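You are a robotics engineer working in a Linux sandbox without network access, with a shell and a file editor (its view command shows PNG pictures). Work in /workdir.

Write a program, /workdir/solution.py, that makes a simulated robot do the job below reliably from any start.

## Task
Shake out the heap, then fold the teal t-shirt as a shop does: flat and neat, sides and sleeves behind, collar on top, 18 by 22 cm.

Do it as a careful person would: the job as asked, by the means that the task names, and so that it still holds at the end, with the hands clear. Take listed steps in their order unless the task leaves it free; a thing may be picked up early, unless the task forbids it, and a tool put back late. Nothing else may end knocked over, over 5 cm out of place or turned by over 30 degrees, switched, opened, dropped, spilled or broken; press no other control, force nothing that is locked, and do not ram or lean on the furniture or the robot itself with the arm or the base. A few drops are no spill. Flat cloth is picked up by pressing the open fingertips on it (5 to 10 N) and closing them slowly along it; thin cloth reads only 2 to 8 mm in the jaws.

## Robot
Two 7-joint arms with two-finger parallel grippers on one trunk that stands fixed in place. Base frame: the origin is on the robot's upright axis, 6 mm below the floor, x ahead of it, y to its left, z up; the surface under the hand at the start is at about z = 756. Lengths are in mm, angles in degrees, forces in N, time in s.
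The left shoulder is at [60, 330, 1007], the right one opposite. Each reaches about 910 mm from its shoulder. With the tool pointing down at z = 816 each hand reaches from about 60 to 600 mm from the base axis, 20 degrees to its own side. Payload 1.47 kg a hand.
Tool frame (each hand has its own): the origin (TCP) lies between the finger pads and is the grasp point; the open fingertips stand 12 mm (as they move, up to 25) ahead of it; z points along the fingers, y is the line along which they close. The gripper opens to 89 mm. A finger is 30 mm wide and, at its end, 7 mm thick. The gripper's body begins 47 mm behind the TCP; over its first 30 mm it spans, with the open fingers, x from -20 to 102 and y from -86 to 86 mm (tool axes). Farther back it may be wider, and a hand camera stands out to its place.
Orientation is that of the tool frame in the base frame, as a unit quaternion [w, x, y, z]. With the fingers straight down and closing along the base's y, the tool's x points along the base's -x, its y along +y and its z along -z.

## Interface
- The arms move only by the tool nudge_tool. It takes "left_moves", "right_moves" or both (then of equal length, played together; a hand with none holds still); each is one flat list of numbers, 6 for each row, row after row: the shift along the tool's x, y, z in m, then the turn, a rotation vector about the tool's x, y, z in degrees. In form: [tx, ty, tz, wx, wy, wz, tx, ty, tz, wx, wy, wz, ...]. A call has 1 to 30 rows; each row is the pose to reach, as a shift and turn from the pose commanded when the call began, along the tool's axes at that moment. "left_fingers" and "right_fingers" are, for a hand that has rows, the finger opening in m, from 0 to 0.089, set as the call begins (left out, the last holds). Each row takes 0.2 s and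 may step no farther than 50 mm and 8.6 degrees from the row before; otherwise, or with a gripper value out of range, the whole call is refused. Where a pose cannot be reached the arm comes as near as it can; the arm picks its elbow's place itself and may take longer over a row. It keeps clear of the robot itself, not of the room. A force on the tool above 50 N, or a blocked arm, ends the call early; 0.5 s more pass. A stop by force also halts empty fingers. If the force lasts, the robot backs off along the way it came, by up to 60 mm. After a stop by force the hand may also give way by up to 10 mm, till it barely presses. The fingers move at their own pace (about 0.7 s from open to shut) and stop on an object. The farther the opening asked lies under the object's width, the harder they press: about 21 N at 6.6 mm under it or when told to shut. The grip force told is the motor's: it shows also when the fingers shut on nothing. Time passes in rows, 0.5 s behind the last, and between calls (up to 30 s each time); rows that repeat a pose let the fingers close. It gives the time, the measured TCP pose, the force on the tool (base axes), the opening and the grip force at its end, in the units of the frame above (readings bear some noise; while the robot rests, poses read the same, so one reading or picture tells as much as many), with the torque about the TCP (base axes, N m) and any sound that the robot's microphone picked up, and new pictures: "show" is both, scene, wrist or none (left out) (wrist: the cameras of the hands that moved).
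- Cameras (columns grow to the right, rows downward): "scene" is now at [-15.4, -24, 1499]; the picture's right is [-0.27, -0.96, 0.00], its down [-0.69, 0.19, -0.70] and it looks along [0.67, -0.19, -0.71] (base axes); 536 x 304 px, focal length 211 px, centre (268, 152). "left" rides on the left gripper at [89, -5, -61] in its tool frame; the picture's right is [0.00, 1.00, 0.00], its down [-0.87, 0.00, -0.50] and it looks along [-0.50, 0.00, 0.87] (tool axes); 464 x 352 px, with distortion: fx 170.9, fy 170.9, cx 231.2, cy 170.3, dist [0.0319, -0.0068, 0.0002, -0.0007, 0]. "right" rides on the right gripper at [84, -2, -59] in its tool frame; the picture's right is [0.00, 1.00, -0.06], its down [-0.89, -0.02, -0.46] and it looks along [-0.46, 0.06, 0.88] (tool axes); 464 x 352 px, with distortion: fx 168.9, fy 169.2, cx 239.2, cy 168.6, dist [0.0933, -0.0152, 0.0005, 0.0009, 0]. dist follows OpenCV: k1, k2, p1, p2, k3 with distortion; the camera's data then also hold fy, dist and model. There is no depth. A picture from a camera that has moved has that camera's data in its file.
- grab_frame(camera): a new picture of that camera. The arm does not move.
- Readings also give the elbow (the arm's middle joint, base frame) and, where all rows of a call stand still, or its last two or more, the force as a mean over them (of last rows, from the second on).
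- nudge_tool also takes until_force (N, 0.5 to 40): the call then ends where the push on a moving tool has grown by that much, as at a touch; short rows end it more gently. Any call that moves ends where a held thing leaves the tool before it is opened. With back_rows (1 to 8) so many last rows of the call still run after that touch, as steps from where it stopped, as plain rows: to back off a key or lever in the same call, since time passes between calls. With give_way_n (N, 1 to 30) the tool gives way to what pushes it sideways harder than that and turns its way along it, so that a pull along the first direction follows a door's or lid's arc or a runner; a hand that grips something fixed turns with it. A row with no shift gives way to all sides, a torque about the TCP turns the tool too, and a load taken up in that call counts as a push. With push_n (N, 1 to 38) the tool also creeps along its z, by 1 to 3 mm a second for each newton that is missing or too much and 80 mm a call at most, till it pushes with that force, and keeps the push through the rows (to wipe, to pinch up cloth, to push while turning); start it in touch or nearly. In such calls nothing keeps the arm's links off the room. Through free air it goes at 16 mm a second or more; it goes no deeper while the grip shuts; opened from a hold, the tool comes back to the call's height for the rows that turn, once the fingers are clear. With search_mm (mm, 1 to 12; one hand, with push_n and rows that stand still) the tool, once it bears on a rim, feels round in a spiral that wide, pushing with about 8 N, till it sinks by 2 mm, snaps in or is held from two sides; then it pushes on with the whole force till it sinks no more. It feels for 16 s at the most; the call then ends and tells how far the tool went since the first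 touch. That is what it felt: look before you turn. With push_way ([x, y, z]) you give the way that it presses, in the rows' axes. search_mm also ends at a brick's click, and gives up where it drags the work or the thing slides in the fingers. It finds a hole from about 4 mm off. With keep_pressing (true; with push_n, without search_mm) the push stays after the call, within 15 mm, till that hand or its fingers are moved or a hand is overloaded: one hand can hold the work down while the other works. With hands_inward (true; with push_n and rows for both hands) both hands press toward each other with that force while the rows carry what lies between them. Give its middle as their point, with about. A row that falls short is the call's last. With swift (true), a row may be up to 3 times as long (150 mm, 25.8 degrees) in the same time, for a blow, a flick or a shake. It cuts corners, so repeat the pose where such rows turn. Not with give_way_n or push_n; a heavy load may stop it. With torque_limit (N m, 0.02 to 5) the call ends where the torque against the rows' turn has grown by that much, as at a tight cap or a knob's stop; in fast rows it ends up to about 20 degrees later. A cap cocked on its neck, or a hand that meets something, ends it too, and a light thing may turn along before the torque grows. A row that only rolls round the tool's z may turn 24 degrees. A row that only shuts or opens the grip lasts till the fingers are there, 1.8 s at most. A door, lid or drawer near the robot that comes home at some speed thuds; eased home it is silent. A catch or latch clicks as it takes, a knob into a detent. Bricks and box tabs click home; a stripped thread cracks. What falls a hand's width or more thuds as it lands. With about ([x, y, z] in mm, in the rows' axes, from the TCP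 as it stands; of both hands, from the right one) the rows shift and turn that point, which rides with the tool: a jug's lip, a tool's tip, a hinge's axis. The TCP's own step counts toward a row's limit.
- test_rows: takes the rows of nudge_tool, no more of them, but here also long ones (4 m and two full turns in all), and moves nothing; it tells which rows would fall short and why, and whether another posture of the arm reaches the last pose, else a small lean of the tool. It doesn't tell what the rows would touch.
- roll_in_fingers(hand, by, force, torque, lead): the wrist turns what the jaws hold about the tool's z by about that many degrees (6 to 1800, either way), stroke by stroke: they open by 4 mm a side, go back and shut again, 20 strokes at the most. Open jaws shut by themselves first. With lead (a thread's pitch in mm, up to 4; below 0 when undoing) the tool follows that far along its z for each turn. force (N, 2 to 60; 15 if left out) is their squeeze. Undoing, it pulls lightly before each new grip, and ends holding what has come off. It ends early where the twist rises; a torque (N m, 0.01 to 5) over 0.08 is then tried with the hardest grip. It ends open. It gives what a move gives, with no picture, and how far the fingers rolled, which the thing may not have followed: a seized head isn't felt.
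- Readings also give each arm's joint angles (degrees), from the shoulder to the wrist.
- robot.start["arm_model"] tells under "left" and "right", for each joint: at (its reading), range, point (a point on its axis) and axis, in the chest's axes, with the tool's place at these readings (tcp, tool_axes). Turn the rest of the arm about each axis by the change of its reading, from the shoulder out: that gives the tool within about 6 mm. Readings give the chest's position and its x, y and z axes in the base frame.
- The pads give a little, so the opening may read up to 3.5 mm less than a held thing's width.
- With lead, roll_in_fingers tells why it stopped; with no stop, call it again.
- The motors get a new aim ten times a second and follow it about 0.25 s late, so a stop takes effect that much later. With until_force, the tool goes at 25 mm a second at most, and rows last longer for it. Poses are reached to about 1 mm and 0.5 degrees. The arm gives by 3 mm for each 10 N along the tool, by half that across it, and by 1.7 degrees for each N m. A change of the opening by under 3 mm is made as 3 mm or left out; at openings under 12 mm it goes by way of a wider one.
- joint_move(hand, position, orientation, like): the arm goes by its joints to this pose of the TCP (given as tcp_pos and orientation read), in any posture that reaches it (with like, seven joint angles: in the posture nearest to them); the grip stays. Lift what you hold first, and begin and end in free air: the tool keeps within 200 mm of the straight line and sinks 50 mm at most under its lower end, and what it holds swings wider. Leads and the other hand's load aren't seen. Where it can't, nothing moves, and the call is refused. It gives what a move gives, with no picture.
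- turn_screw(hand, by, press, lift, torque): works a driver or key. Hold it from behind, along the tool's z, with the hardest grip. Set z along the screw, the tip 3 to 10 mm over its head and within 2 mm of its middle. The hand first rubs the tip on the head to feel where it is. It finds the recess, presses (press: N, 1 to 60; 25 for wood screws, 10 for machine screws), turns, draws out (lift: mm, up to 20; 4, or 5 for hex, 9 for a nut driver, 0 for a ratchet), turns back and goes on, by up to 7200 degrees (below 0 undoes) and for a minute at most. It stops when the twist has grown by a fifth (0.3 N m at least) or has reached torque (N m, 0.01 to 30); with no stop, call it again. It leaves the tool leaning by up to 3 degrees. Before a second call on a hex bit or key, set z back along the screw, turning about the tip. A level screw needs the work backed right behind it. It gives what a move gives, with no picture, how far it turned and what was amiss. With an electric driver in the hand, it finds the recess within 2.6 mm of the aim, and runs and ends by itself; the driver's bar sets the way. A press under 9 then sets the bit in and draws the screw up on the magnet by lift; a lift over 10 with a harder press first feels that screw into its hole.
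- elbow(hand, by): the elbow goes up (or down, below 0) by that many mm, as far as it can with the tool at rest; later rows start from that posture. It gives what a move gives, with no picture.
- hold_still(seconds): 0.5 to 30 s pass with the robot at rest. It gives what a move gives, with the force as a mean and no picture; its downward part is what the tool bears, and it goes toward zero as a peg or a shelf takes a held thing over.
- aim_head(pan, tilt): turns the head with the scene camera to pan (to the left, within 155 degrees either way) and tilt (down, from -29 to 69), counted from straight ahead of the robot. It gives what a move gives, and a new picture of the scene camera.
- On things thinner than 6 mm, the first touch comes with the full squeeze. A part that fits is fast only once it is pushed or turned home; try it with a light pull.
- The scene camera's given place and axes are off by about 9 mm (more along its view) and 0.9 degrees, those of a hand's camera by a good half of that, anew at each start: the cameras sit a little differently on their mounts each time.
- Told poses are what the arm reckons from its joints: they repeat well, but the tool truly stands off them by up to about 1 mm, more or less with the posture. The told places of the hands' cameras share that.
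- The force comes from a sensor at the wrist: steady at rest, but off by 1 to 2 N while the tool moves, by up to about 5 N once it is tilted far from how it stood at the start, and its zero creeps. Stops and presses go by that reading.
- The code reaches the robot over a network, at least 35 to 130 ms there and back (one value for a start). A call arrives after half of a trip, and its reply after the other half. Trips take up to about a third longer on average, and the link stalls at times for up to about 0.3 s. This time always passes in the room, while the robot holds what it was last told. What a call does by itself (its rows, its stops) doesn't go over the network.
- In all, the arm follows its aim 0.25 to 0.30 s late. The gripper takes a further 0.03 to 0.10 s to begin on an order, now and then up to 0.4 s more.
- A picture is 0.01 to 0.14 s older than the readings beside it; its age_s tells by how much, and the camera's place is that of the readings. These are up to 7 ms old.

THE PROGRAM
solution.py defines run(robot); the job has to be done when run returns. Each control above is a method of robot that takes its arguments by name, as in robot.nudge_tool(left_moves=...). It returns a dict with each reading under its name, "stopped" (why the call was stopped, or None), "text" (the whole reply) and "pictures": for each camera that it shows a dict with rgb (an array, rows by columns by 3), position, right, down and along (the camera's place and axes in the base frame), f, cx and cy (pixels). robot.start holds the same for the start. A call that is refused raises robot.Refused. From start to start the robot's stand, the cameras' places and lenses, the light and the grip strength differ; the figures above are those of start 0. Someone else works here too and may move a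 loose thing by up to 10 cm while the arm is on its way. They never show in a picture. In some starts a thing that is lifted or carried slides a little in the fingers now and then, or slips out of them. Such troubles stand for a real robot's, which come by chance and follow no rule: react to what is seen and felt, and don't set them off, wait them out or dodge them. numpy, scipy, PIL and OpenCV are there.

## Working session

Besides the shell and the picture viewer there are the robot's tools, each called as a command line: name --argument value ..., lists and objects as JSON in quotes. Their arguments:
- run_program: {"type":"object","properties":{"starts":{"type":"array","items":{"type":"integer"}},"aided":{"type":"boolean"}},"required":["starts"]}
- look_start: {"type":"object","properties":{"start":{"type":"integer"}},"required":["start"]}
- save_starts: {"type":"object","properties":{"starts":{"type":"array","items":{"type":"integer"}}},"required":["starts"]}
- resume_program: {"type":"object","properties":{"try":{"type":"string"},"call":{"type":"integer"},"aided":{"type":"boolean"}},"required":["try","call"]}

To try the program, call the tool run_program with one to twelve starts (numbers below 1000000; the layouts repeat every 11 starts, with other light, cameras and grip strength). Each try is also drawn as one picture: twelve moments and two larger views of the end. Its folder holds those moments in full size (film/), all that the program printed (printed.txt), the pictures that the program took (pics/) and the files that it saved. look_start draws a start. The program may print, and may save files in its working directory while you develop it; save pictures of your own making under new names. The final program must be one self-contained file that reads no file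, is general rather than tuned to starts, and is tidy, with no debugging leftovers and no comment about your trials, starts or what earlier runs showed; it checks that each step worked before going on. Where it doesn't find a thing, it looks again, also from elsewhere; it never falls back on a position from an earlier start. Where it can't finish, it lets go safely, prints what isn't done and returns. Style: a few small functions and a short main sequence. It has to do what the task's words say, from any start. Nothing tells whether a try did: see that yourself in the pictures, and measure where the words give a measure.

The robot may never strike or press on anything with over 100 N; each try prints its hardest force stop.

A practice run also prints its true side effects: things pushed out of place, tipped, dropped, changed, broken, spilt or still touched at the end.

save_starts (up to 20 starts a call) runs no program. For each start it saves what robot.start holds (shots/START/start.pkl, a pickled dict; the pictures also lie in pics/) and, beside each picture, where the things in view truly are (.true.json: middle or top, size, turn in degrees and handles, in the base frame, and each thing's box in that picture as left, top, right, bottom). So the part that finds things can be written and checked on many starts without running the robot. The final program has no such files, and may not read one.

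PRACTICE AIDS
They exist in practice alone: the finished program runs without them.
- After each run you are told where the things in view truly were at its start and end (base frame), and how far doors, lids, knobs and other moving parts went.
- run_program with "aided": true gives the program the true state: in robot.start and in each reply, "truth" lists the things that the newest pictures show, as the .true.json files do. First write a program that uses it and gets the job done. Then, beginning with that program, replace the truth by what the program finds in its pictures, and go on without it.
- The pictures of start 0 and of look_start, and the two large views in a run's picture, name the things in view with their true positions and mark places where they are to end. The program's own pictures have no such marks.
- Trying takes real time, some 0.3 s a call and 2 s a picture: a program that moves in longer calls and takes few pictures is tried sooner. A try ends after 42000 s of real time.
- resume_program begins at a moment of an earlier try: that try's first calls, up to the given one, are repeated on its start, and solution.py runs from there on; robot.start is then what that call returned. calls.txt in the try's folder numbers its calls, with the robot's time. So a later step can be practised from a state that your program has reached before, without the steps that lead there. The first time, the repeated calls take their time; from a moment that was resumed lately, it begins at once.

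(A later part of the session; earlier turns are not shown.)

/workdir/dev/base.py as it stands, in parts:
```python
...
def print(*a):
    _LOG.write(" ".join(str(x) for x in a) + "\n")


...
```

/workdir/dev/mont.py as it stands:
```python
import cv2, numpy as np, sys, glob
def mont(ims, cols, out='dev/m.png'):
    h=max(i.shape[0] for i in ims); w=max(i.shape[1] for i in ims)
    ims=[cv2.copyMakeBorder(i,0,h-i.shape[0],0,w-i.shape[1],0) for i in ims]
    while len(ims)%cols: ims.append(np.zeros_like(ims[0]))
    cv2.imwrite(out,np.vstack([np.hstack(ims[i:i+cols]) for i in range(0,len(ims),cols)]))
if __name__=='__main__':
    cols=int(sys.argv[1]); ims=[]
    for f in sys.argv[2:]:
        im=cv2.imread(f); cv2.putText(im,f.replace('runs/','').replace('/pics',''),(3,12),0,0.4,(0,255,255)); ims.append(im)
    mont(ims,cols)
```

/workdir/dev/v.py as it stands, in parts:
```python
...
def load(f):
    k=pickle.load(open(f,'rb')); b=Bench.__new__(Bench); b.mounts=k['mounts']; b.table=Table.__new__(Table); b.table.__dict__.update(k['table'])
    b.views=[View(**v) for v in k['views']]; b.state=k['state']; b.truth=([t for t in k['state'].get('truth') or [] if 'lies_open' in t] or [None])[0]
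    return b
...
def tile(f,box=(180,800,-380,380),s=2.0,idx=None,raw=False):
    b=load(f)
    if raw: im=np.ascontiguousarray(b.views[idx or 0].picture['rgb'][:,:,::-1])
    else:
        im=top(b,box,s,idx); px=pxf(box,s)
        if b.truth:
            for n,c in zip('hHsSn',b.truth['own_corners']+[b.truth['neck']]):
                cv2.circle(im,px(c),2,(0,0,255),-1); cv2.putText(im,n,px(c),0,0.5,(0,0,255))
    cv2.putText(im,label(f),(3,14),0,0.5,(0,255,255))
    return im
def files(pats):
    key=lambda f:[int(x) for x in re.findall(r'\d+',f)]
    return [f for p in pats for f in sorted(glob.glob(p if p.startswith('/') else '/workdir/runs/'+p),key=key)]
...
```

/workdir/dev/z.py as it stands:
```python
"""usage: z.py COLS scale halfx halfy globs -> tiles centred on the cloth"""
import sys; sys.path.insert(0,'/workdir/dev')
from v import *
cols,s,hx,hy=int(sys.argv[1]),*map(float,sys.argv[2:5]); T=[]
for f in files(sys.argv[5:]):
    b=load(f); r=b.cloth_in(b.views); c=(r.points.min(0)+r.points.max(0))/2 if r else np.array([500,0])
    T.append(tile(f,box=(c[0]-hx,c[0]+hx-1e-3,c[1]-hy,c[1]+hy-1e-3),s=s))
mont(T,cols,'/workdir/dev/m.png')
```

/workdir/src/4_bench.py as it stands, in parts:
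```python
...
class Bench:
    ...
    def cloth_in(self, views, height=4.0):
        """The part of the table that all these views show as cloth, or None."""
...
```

View /workdir/dev/m.png

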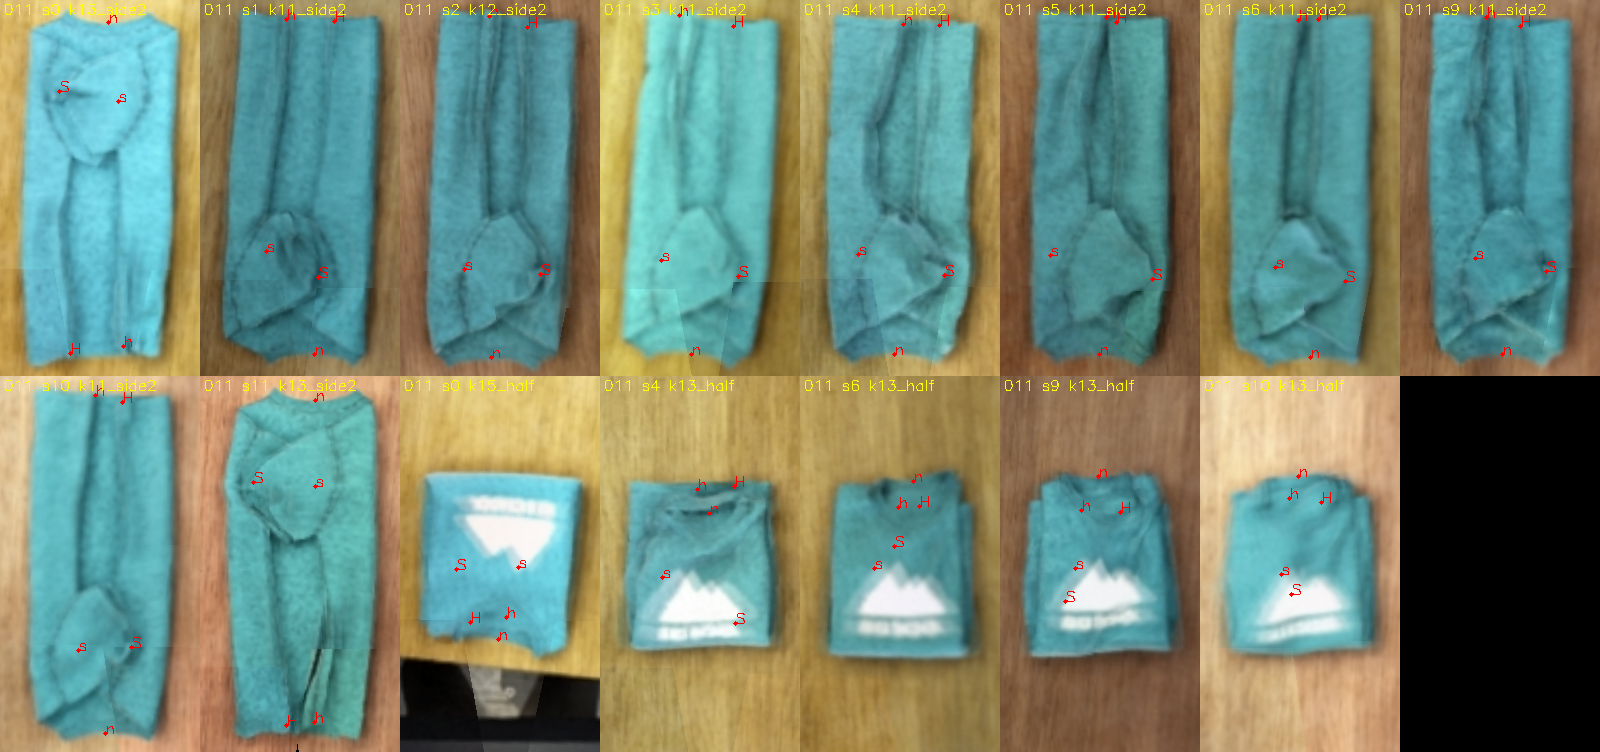

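```bash
cd /workdir && for s in 7 8; do grep -E "^(fit|  slender|  locate|KEEP.*survey)" runs/011_start$s/log.txt | sed -n '4,$p' | cut -c1-130 | sed 's/crease 1000 0//' | tr '\n' ';' | sed 's/KEEP/\nKEEP/g; s/  */ /g'; done; python3 dev/z.py 5 1.7 240 300 '011_start7/k0[67]_survey.pkl' '011_start7/k1[23]_survey.pkl' '011_start8/k0[67]_survey.pkl' '011_start8/k14_survey.pkl' '011_start2/k0[78]_survey.pkl' '010_start7/k0[89]_survey.pkl' '010_start7/k10_survey.pkl' '010_start8/k0[69]_survey.pkl' '010_start1/k12_survey.pkl'
```

```text
KEEP 06_survey t 50.1 [(0.63, 776.0)]; slender 0.753;fit 42.7 96.2 size 0.900 axis -2 | 5.1 21.2 size 0.957 axis 219 crease 65 139 | print 0.0 sleeve 56; locate [130. 174.] [6. 3.] 2.7; locate [ 130. -174.] [-10. -1.] 1.2;
KEEP 07_survey t 73.2 [(0.9, 779.0)]; slender 0.955;fit 3.2 14.2 size 0.953 axis 173 | 5.6 31.8 size 0.989 axis 174 crease 168 22 | print 0.0 sleeve 16; locate [ 130. -174.] [-1. 5.] 1.3;
KEEP 12_survey t 112.6 [(0.62, 775.0)]; slender 0.931;fit 30.8 86.8 size 0.900 axis 260 | 2.8 15.6 size 0.997 axis 322 crease 51 -139 | print 316.0 sleeve 125; locate [130. 174.] [5. 0.] 0.5; locate [ 141. -157.] [2. 0.] 0.6;
KEEP 13_survey t 138.0 [(0.91, 775.0)]; slender 0.942;fit 3.9 19.2 size 0.952 axis 5 | 6.8 37.7 size 0.985 axis 0 crease 203 -175 | print 5928.0 sleeve 18;
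KEEP 06_survey t 57.8 [(0.64, 785.0)]; slender 0.927;fit 27.3 82.8 size 0.900 axis 281 | 3.9 20.0 size 0.985 axis 216 crease 56 141 | print 0.0 sleeve 126; locate [130. 174.] [-1. -1.] 1.0; locate [ 130. -174.] [-9. 5.] 1.2;
KEEP 07_survey t 86.3 [(0.92, 779.0)]; slender 0.977;fit 2.5 17.2 size 0.962 axis 176 | 4.8 10.5 size 0.980 axis 178 crease 185 13 | print 0.0 sleeve 17; locate [ 130. -174.] [-6. 5.] 1.6;
KEEP 14_survey t 143.1 [(0.55, 794.0)]; slender 1.041;fit 57.2 128.3 size 0.900 axis 313 | 5.2 20.6 size 0.971 axis 240 crease 18 -61 | print 0.0 sleeve 102;
```

View /workdir/dev/m.png

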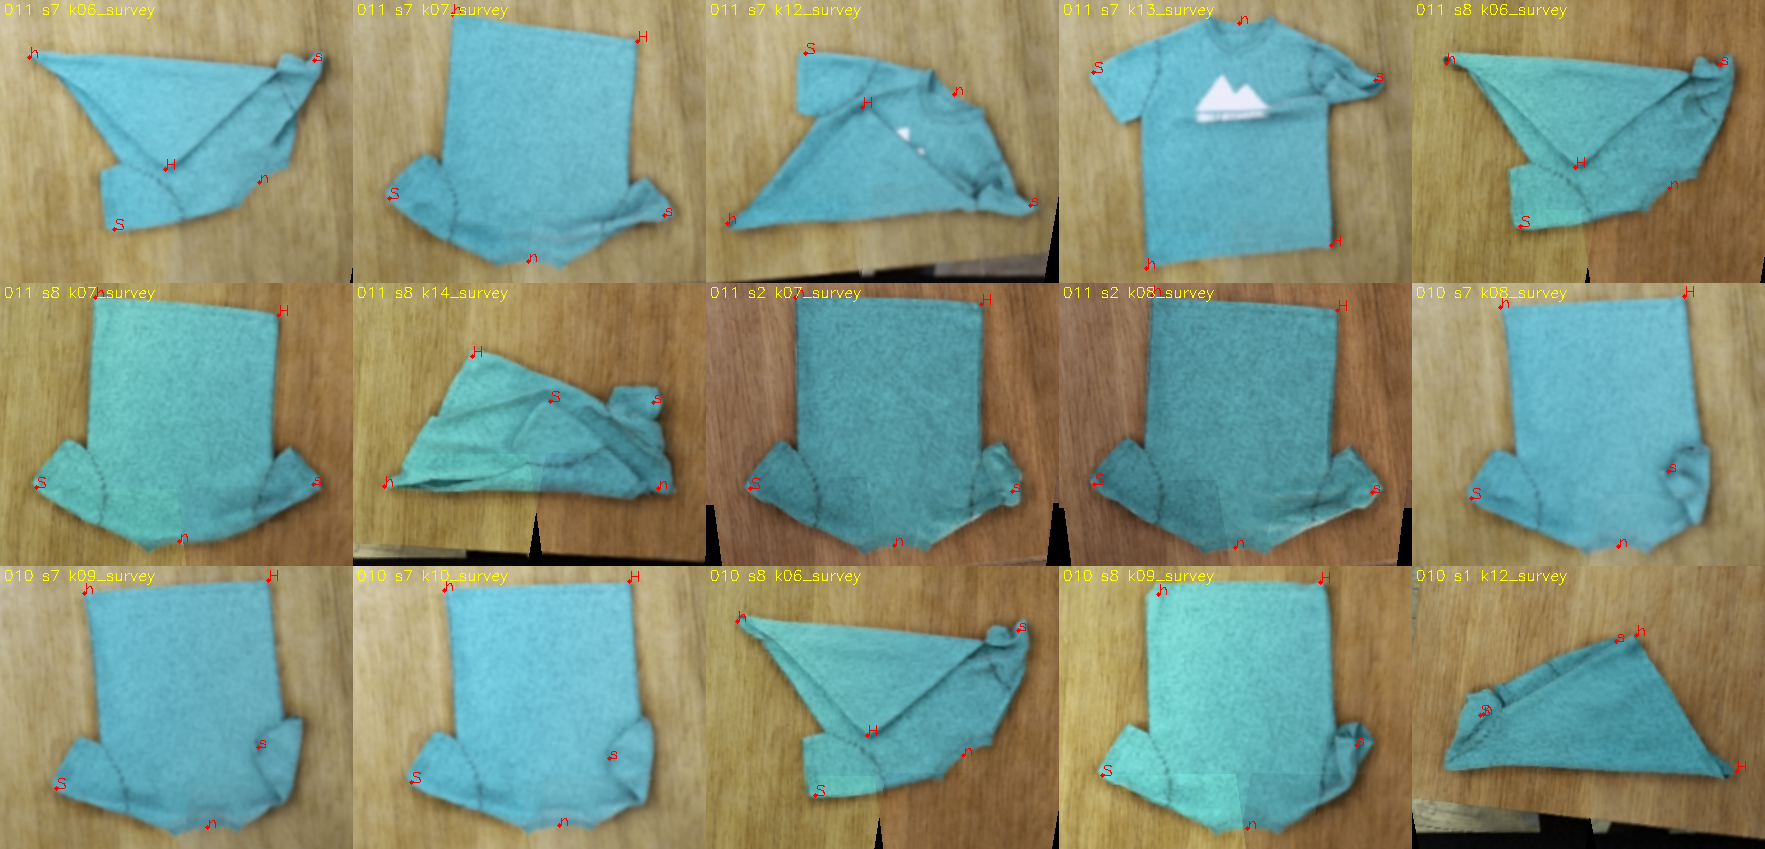

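```bash
cd /workdir && python3 dev/v.py 3 -raw '011_start0/k14_placed.pkl' '011_start[469]/k12_placed.pkl' '011_start10/k12_placed.pkl' '011_start6/k13_half.pkl'; for s in 0 4 6 9 10; do grep "^folded" runs/011_start$s/log.txt | tail -1 | cut -c25-170; grep "^half" runs/011_start$s/log.txt; done
```

```text
 | l [337, 91, 803, 88, 0, 0] w 2.3 F [0.3, -0.3, 1.3] | r [326, -52, 802, -92, 0, 0] w 3.6 F [0.6, 1.0, 0.8]
half [321.  21.] [[726.0, 78.0], [727.0, -66.0]] [[338.0, 92.0], [327.0, -51.0]]
 | l [705, 49, 811, 88, 0, 0] w 2.1 F [-0.4, -0.6, 0.3] | r [693, -78, 808, -92, 0, 0] w 3.1 F [-0.3, 0.1, 0.4]
half [709. -12.] [[305.0, -67.0], [299.0, 64.0]] [[694.0, -77.0], [707.0, 53.0]]
 | l [702, 53, 792, 89, 0, 0] w 2.7 F [-0.1, 0.0, 1.0] | r [708, -80, 793, -91, 0, 0] w 3.9 F [-0.4, -0.4, 0.2]
half [718. -14.] [[301.0, -71.0], [314.0, 58.0]] [[709.0, -79.0], [701.0, 52.0]]
 | l [678, 65, 798, 90, 0, 0] w 3.3 F [-0.3, -0.6, 1.0] | r [682, -68, 802, -90, 0, 0] w 4.4 F [-0.3, 1.0, 1.5]
half [691.   0.] [[279.0, -64.0], [283.0, 66.0]] [[682.0, -65.0], [679.0, 65.0]]
 | l [698, 69, 798, 89, 0, 0] w 2.0 F [0.1, 0.2, 0.8] | r [702, -62, 802, -90, 0, 0] w 3.2 F [-0.2, -0.1, 0.2]
half [713.   4.] [[302.0, -55.0], [309.0, 75.0]] [[703.0, -61.0], [699.0, 69.0]]
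```

View /workdir/dev/m.png

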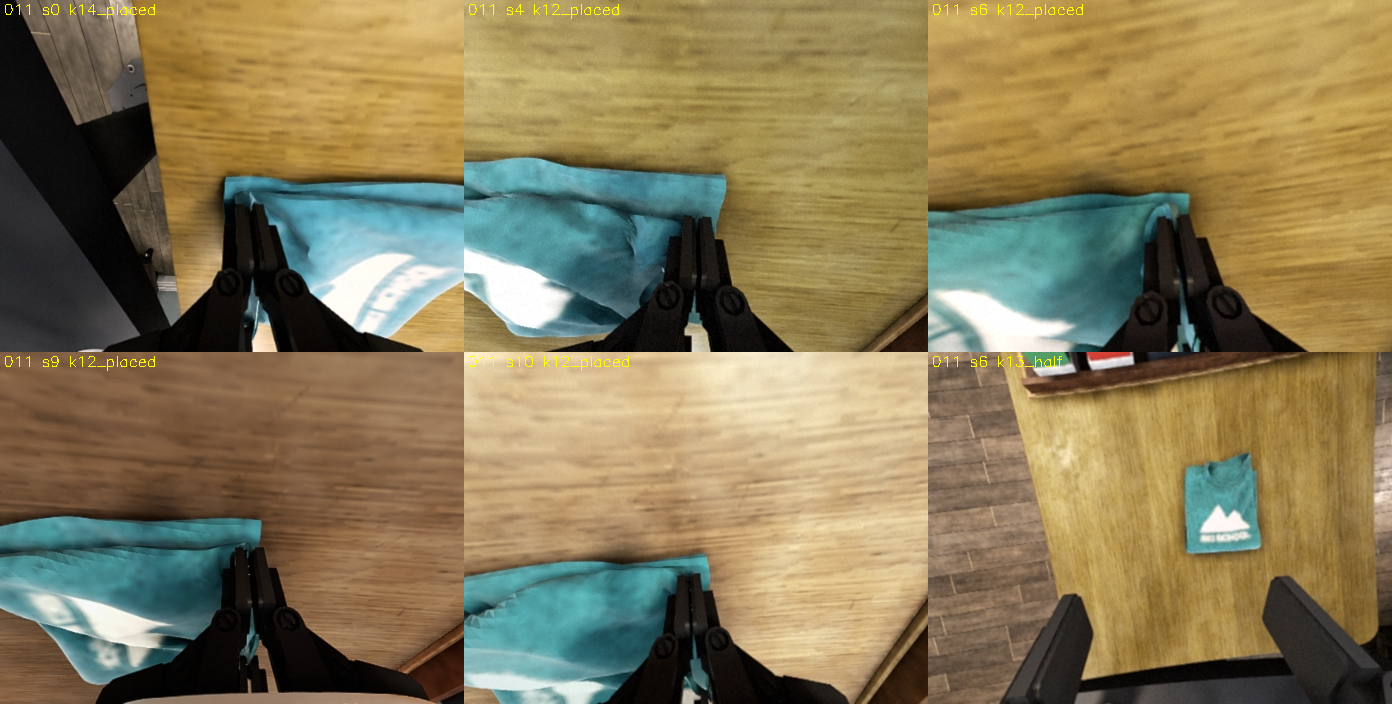

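```bash
cd /workdir
python3 - <<'EOF'
import sys; sys.path.insert(0,'/workdir/dev')
from v import *
import collections
D=collections.defaultdict(list)
for f in files(['009_start*/k*[yg].pkl','01[01]_start*/k*[yg].pkl']):
    b=load(f); t=b.truth
    if t['lies_open']<0.58: continue
    h,H,s,S=np.array(t['own_corners'])[:,:2]; n=np.array(t['neck'][:2]); a,c=s-S,n-S
    up=a[0]*c[1]-a[1]*c[0]>0; r=b.cloth_in(b.views,8 if 'diag' in f else 4)
    D[('diag' in f,bool(up))].append(int(r.print_area))
for k,v in D.items(): v=sorted(v); print(k,len(v),v[:8],v[-6:])
mv=[]
for f in files(['0*_start*/k02_close.pkl']):
    try: a,b=load(f).truth,load(f.replace('k02_close','k01_survey')).truth; mv.append(int(np.linalg.norm(np.subtract(a['centre'],b['centre']))))
    except Exception as e: pass
print(mv)
EOF
```

```text
(True, False) 6 [0, 0, 0, 0, 0, 0] [0, 0, 0, 0, 0, 0]
(False, False) 97 [0, 0, 0, 0, 0, 0, 0, 0] [0, 0, 0, 0, 0, 0]
(True, True) 31 [624, 736, 6000, 6004, 6272, 6276, 6316, 6320] [7220, 7460, 7580, 7596, 7652, 7660]
(False, True) 4 [316, 1136, 1268, 5928] [316, 1136, 1268, 5928]
[0, 0, 0, 0, 0, 0, 0, 0, 0, 0, 0, 0, 0, 0, 0, 0, 0, 0, 0, 0, 0, 0, 0, 0, 0, 0, 0, 0, 0, 0, 0, 0, 0, 0, 0, 0, 0, 0, 0, 0, 0, 0, 0, 0, 0, 0, 0, 0, 0, 0, 0, 0]
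```

```bash
cd /workdir && wc -l src/* && cat src/0_head.py src/1_arms.py
```

```text
   39 src/0_head.py
  194 src/1_arms.py
  164 src/2_vision.py
  141 src/3_shape.py
  142 src/4_bench.py
  219 src/5_spread.py
  118 src/6_fold.py
 1017 total
"""Shakes out a crumpled t-shirt, spreads it face down and folds it as a shop does.

Lengths are in mm and angles in degrees, in the robot's base frame.
"""
import itertools
from contextlib import suppress

import cv2
import numpy as np
from scipy import ndimage, optimize
from scipy.spatial.transform import Rotation

HANDS = ("left", "right")
SIDE = {"left": 1.0, "right": -1.0}
OTHER = {"left": "right", "right": "left"}
SHOULDER = {hand: np.array([60.0, 330.0 * SIDE[hand], 1007.0]) for hand in HANDS}
OPEN = 89.0
ROUGH_TABLE_Z = 756.0


def unit(v):
    return np.asarray(v, float) / (np.linalg.norm(v) + 1e-12)


def bearing(v):
    return float(np.degrees(np.arctan2(v[1], v[0])))


def toward(angle):
    return np.array([np.cos(np.radians(angle)), np.sin(np.radians(angle))])


def wrap(angle, period=360.0):
    return (angle + period / 2) % period - period / 2


def turned(points, angle):
    c, s = np.cos(np.radians(angle)), np.sin(np.radians(angle))
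    return np.stack([c * points[..., 0] - s * points[..., 1], s * points[..., 0] + c * points[..., 1]], -1)


# ---------------------------------------------------------------- arms
# A pose is x, y, z of the grasp point, the heading of the hand's camera side, and the fingers' lean toward x and y.

class Failed(Exception):
    """A step didn't work."""


def azimuth(hand, xy):
    return bearing(np.asarray(xy[:2]) - SHOULDER[hand][:2])


def leaning(lean):
    return Rotation.from_rotvec([lean[1], -lean[0], 0.0], degrees=True)


def rotation(pose):
    return leaning(pose[4:]) * Rotation.from_euler("xz", [180.0, pose[3]], degrees=True)


def tip_depth(width, lean=0.0):
    """How far the fingertips reach below the grasp point."""
    return np.dot([np.interp(width, [30, 60, 75, 89], [24.3, 21, 17.5, 12]), 15], toward(lean))


def lowest(pose, width):
    """How far the hand reaches below its grasp point in this pose."""
    corners = [(x, y * side, z) for side in (1, -1) for x, y, z in (
        (15, width / 2 + 7, 24), (-15, width / 2 + 7, 24), (20, 55 + width / 3, -47), (-20, 55 + width / 3, -47), (105, 25, -47))]
    return -rotation(pose).apply(corners)[:, 2].min()


def wrist(hand, pose):
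    return pose[:3] + leaning(pose[4:]).apply([*-76 * toward(azimuth(hand, pose)), 247])


def leaned_out(hand, pose, by):
    return pose + np.r_[0, 0, 0, 0, by * toward(azimuth(hand, pose))]


def place(hand, xy, z, heading=None, lean=(0.0, 0.0)):
    """The pose at this point, leaning out or in till the wrist is neither too far from the shoulder nor too near."""
    pose = np.array([xy[0], xy[1], z, azimuth(hand, xy) if heading is None else heading, *lean], float)
    for by in sorted(range(-60, 80, 2), key=abs):
        arm = wrist(hand, leaned_out(hand, pose, by)) - SHOULDER[hand]
        if np.linalg.norm(arm) < 632 and arm[:2] @ toward(azimuth(hand, xy)) > 175:
            break
    return leaned_out(hand, pose, by)


HAND_BALLS = np.array([[0, 0, 0, 28], [0, 35, -55, 42], [0, -35, -55, 42], [90, 0, -65, 36], [45, 0, -100, 30],
                       [0, 0, -105, 55], [0, 0, -155, 48], [0, 0, -200, 48], [0, 0, -247, 52]], float)


def arm_balls(hand, pose):
    """Centres and radii of balls that stand for the hand and its arm, with the elbow up."""
    joint = wrist(hand, pose)
    way, span = unit(joint - SHOULDER[hand]), min(np.linalg.norm(joint - SHOULDER[hand]), 645)
    part = (span ** 2 + 297 ** 2 - 351 ** 2) / (2 * span)
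    elbow = SHOULDER[hand] + part * way + np.sqrt(max(297 ** 2 - part ** 2, 0)) * unit([0, 0, 1] - way[2] * way)
    links = np.vstack([np.linspace(joint, elbow, 7), np.linspace(elbow, SHOULDER[hand], 5)[1:]])
    return (np.vstack([pose[:3] + rotation(pose).apply(HAND_BALLS[:, :3]), links]),
            np.r_[HAND_BALLS[:, 3], np.full(len(links), 60.0)])


def clearance(poses):
    (a, ra), (b, rb) = (arm_balls(hand, poses[hand]) for hand in HANDS)
    return (np.linalg.norm(a[:, None] - b, axis=-1) - ra[:, None] - rb).min()


def apart(poses, free=HANDS, gap=20.0):
    """These two poses, with the free hands leaned toward their own shoulders till the arms are clear."""
    choices = itertools.product(*[range(0, 56, 5) if hand in free else [0] for hand in HANDS])
    tried = []
    for leans in sorted(choices, key=np.linalg.norm):
        leaned = {hand: leaned_out(hand, poses[hand], by) for hand, by in zip(HANDS, leans)}
        tried.append({hand: place(hand, pose, pose[2], pose[3], pose[4:]) for hand, pose in leaned.items()})
        if clearance(tried[-1]) >= gap:
            return tried[-1]
    return max(tried, key=clearance)


USUAL_JOINTS = np.array([12.0, -31.0, -19.0, 110.0, -10.0, 86.0, 10.0])


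def parked(hand):
    return place(hand, [380, 410 * SIDE[hand]], 1090)


class Arms:
    """Moves both hands through absolute poses and keeps their newest readings."""

    def __init__(self, robot):
        self.robot, self.state = robot, robot.start

    def call(self, name, **arguments):
        try:
            self.state = getattr(self.robot, name)(**arguments)
        except self.robot.Refused as refusal:
            raise Failed(f"{name} was refused: {refusal}") from None
        note_call(self)  # DEV

    def position(self, hand):
        return np.array(self.state[hand + "_tcp_pos"], float)

    def tool(self, hand):
        return Rotation.from_quat(np.roll(self.state[hand + "_orientation"], -1))

    def width(self, hand):
        return self.state[hand + "_width"]

    def pose(self, hand):
        x, _, z = self.tool(hand).as_matrix().T
        lean = np.degrees(np.arccos(np.clip(-z[2], -1, 1))) * unit(z[:2])
        about = azimuth(hand, self.position(hand)) + SIDE[hand] * self.state[hand + "_joint angles"][6]
        heading = about + wrap(bearing(leaning(-lean).apply(x)) - about)
        return np.array([*self.position(hand), heading, *lean])

    def raised(self, hand, by):
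        pose = self.pose(hand)
        return place(hand, pose, pose[2] + by, pose[3], pose[4:])

    def rows(self, hand, path):
        start, back = self.position(hand), self.tool(hand).inv()
        rows = [[*back.apply(p[:3] - start) / 1000, *(back * rotation(p)).as_rotvec(degrees=True)] for p in path]
        return np.round(rows, 5).ravel().tolist()

    def paths(self, stations, hands, step):
        """Each hand's poses, row by row, from where it is through the stations."""
        paths = {hand: [self.pose(hand)] for hand in hands}
        turn = 8.0 if step <= 45 else min(step / 4.5, 24.0)
        for station in stations:
            legs = {hand: station.get(hand, path[-1]) - path[-1] for hand, path in paths.items()}
            count = max(max(np.linalg.norm(leg[:3]) / step, np.linalg.norm(leg[3:]) / turn) for leg in legs.values())
            count = max(1, int(np.ceil(count)))
            for hand, leg in legs.items():
                paths[hand] += list(paths[hand][-1] + leg * np.arange(1, count + 1)[:, None] / count)
        return paths

    def check_clear(self, paths):
        now = {hand: self.pose(hand) for hand in HANDS}
        gaps = [clearance({**now, **dict(zip(paths, poses))}) for poses in zip(*paths.values())]
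        if min(gaps) < min(5, gaps[0] - 3):
            raise Failed("the arms would come too near each other")

    def move(self, *stations, step=110.0, fingers=None, **options):
        """Takes the hands through the stations, each a dict of poses, at `step` mm a row at most."""
        fingers = fingers or {}
        paths = self.paths(stations, [hand for hand in HANDS if any(hand in s for s in (*stations, fingers))], step)
        note_path(self, paths)  # DEV
        self.check_clear(paths)
        options.update({hand + "_fingers": width / 1000 for hand, width in fingers.items()})
        if step > 45:
            options["swift"] = True
        for first in range(1, max(map(len, paths.values())), 30):
            moves = {hand + "_moves": self.rows(hand, path[first:first + 30]) for hand, path in paths.items()}
            self.call("nudge_tool", **moves, **options)
            if self.state["stopped"] and "until_force" in options:
                return
            if self.state["stopped"]:
                raise Failed("a move was stopped: " + self.state["stopped"])
        note_end(self, paths, options)  # DEV
        for hand, path in paths.items():
            if np.linalg.norm(self.position(hand) - path[-1][:3]) > 35:
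                raise Failed(f"the {hand} arm fell short")

    def tangled(self, hand):
        """Whether a raised arm has drifted far from its usual posture."""
        return np.any(np.abs(self.state[hand + "_joint angles"] - USUAL_JOINTS) > [60, 80, 70, 60, 60, 90, 120])

    def untangle(self, hand):
        print("UNTANGLE", hand, self.state[hand + "_joint angles"])  # DEV
        pose = parked(hand)
        self.call("joint_move", hand=hand, position=pose[:3].tolist(),
                  orientation=np.roll(rotation(pose).as_quat(), 1).tolist(), like=USUAL_JOINTS.tolist())

    def grip(self, widths, **options):
        self.call("nudge_tool", **{hand + "_moves": [0.0] * 6 for hand in widths},
                  **{hand + "_fingers": width / 1000 for hand, width in widths.items()}, **options)

    def check_hold(self, *hands):
        for hand in hands:
            if not 0.8 < self.width(hand) < 30:
                raise Failed(f"the {hand} hand holds no cloth")

    def view(self, camera):
        picture = self.robot.grab_frame(camera=camera)["pictures"][camera]
        return self.as_view(camera, picture)

    def as_view(self, camera, picture):
        if camera == "scene":
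            return View(picture)
        return View(picture, camera, self.position(camera), self.tool(camera).as_matrix(), self.width(camera))
```

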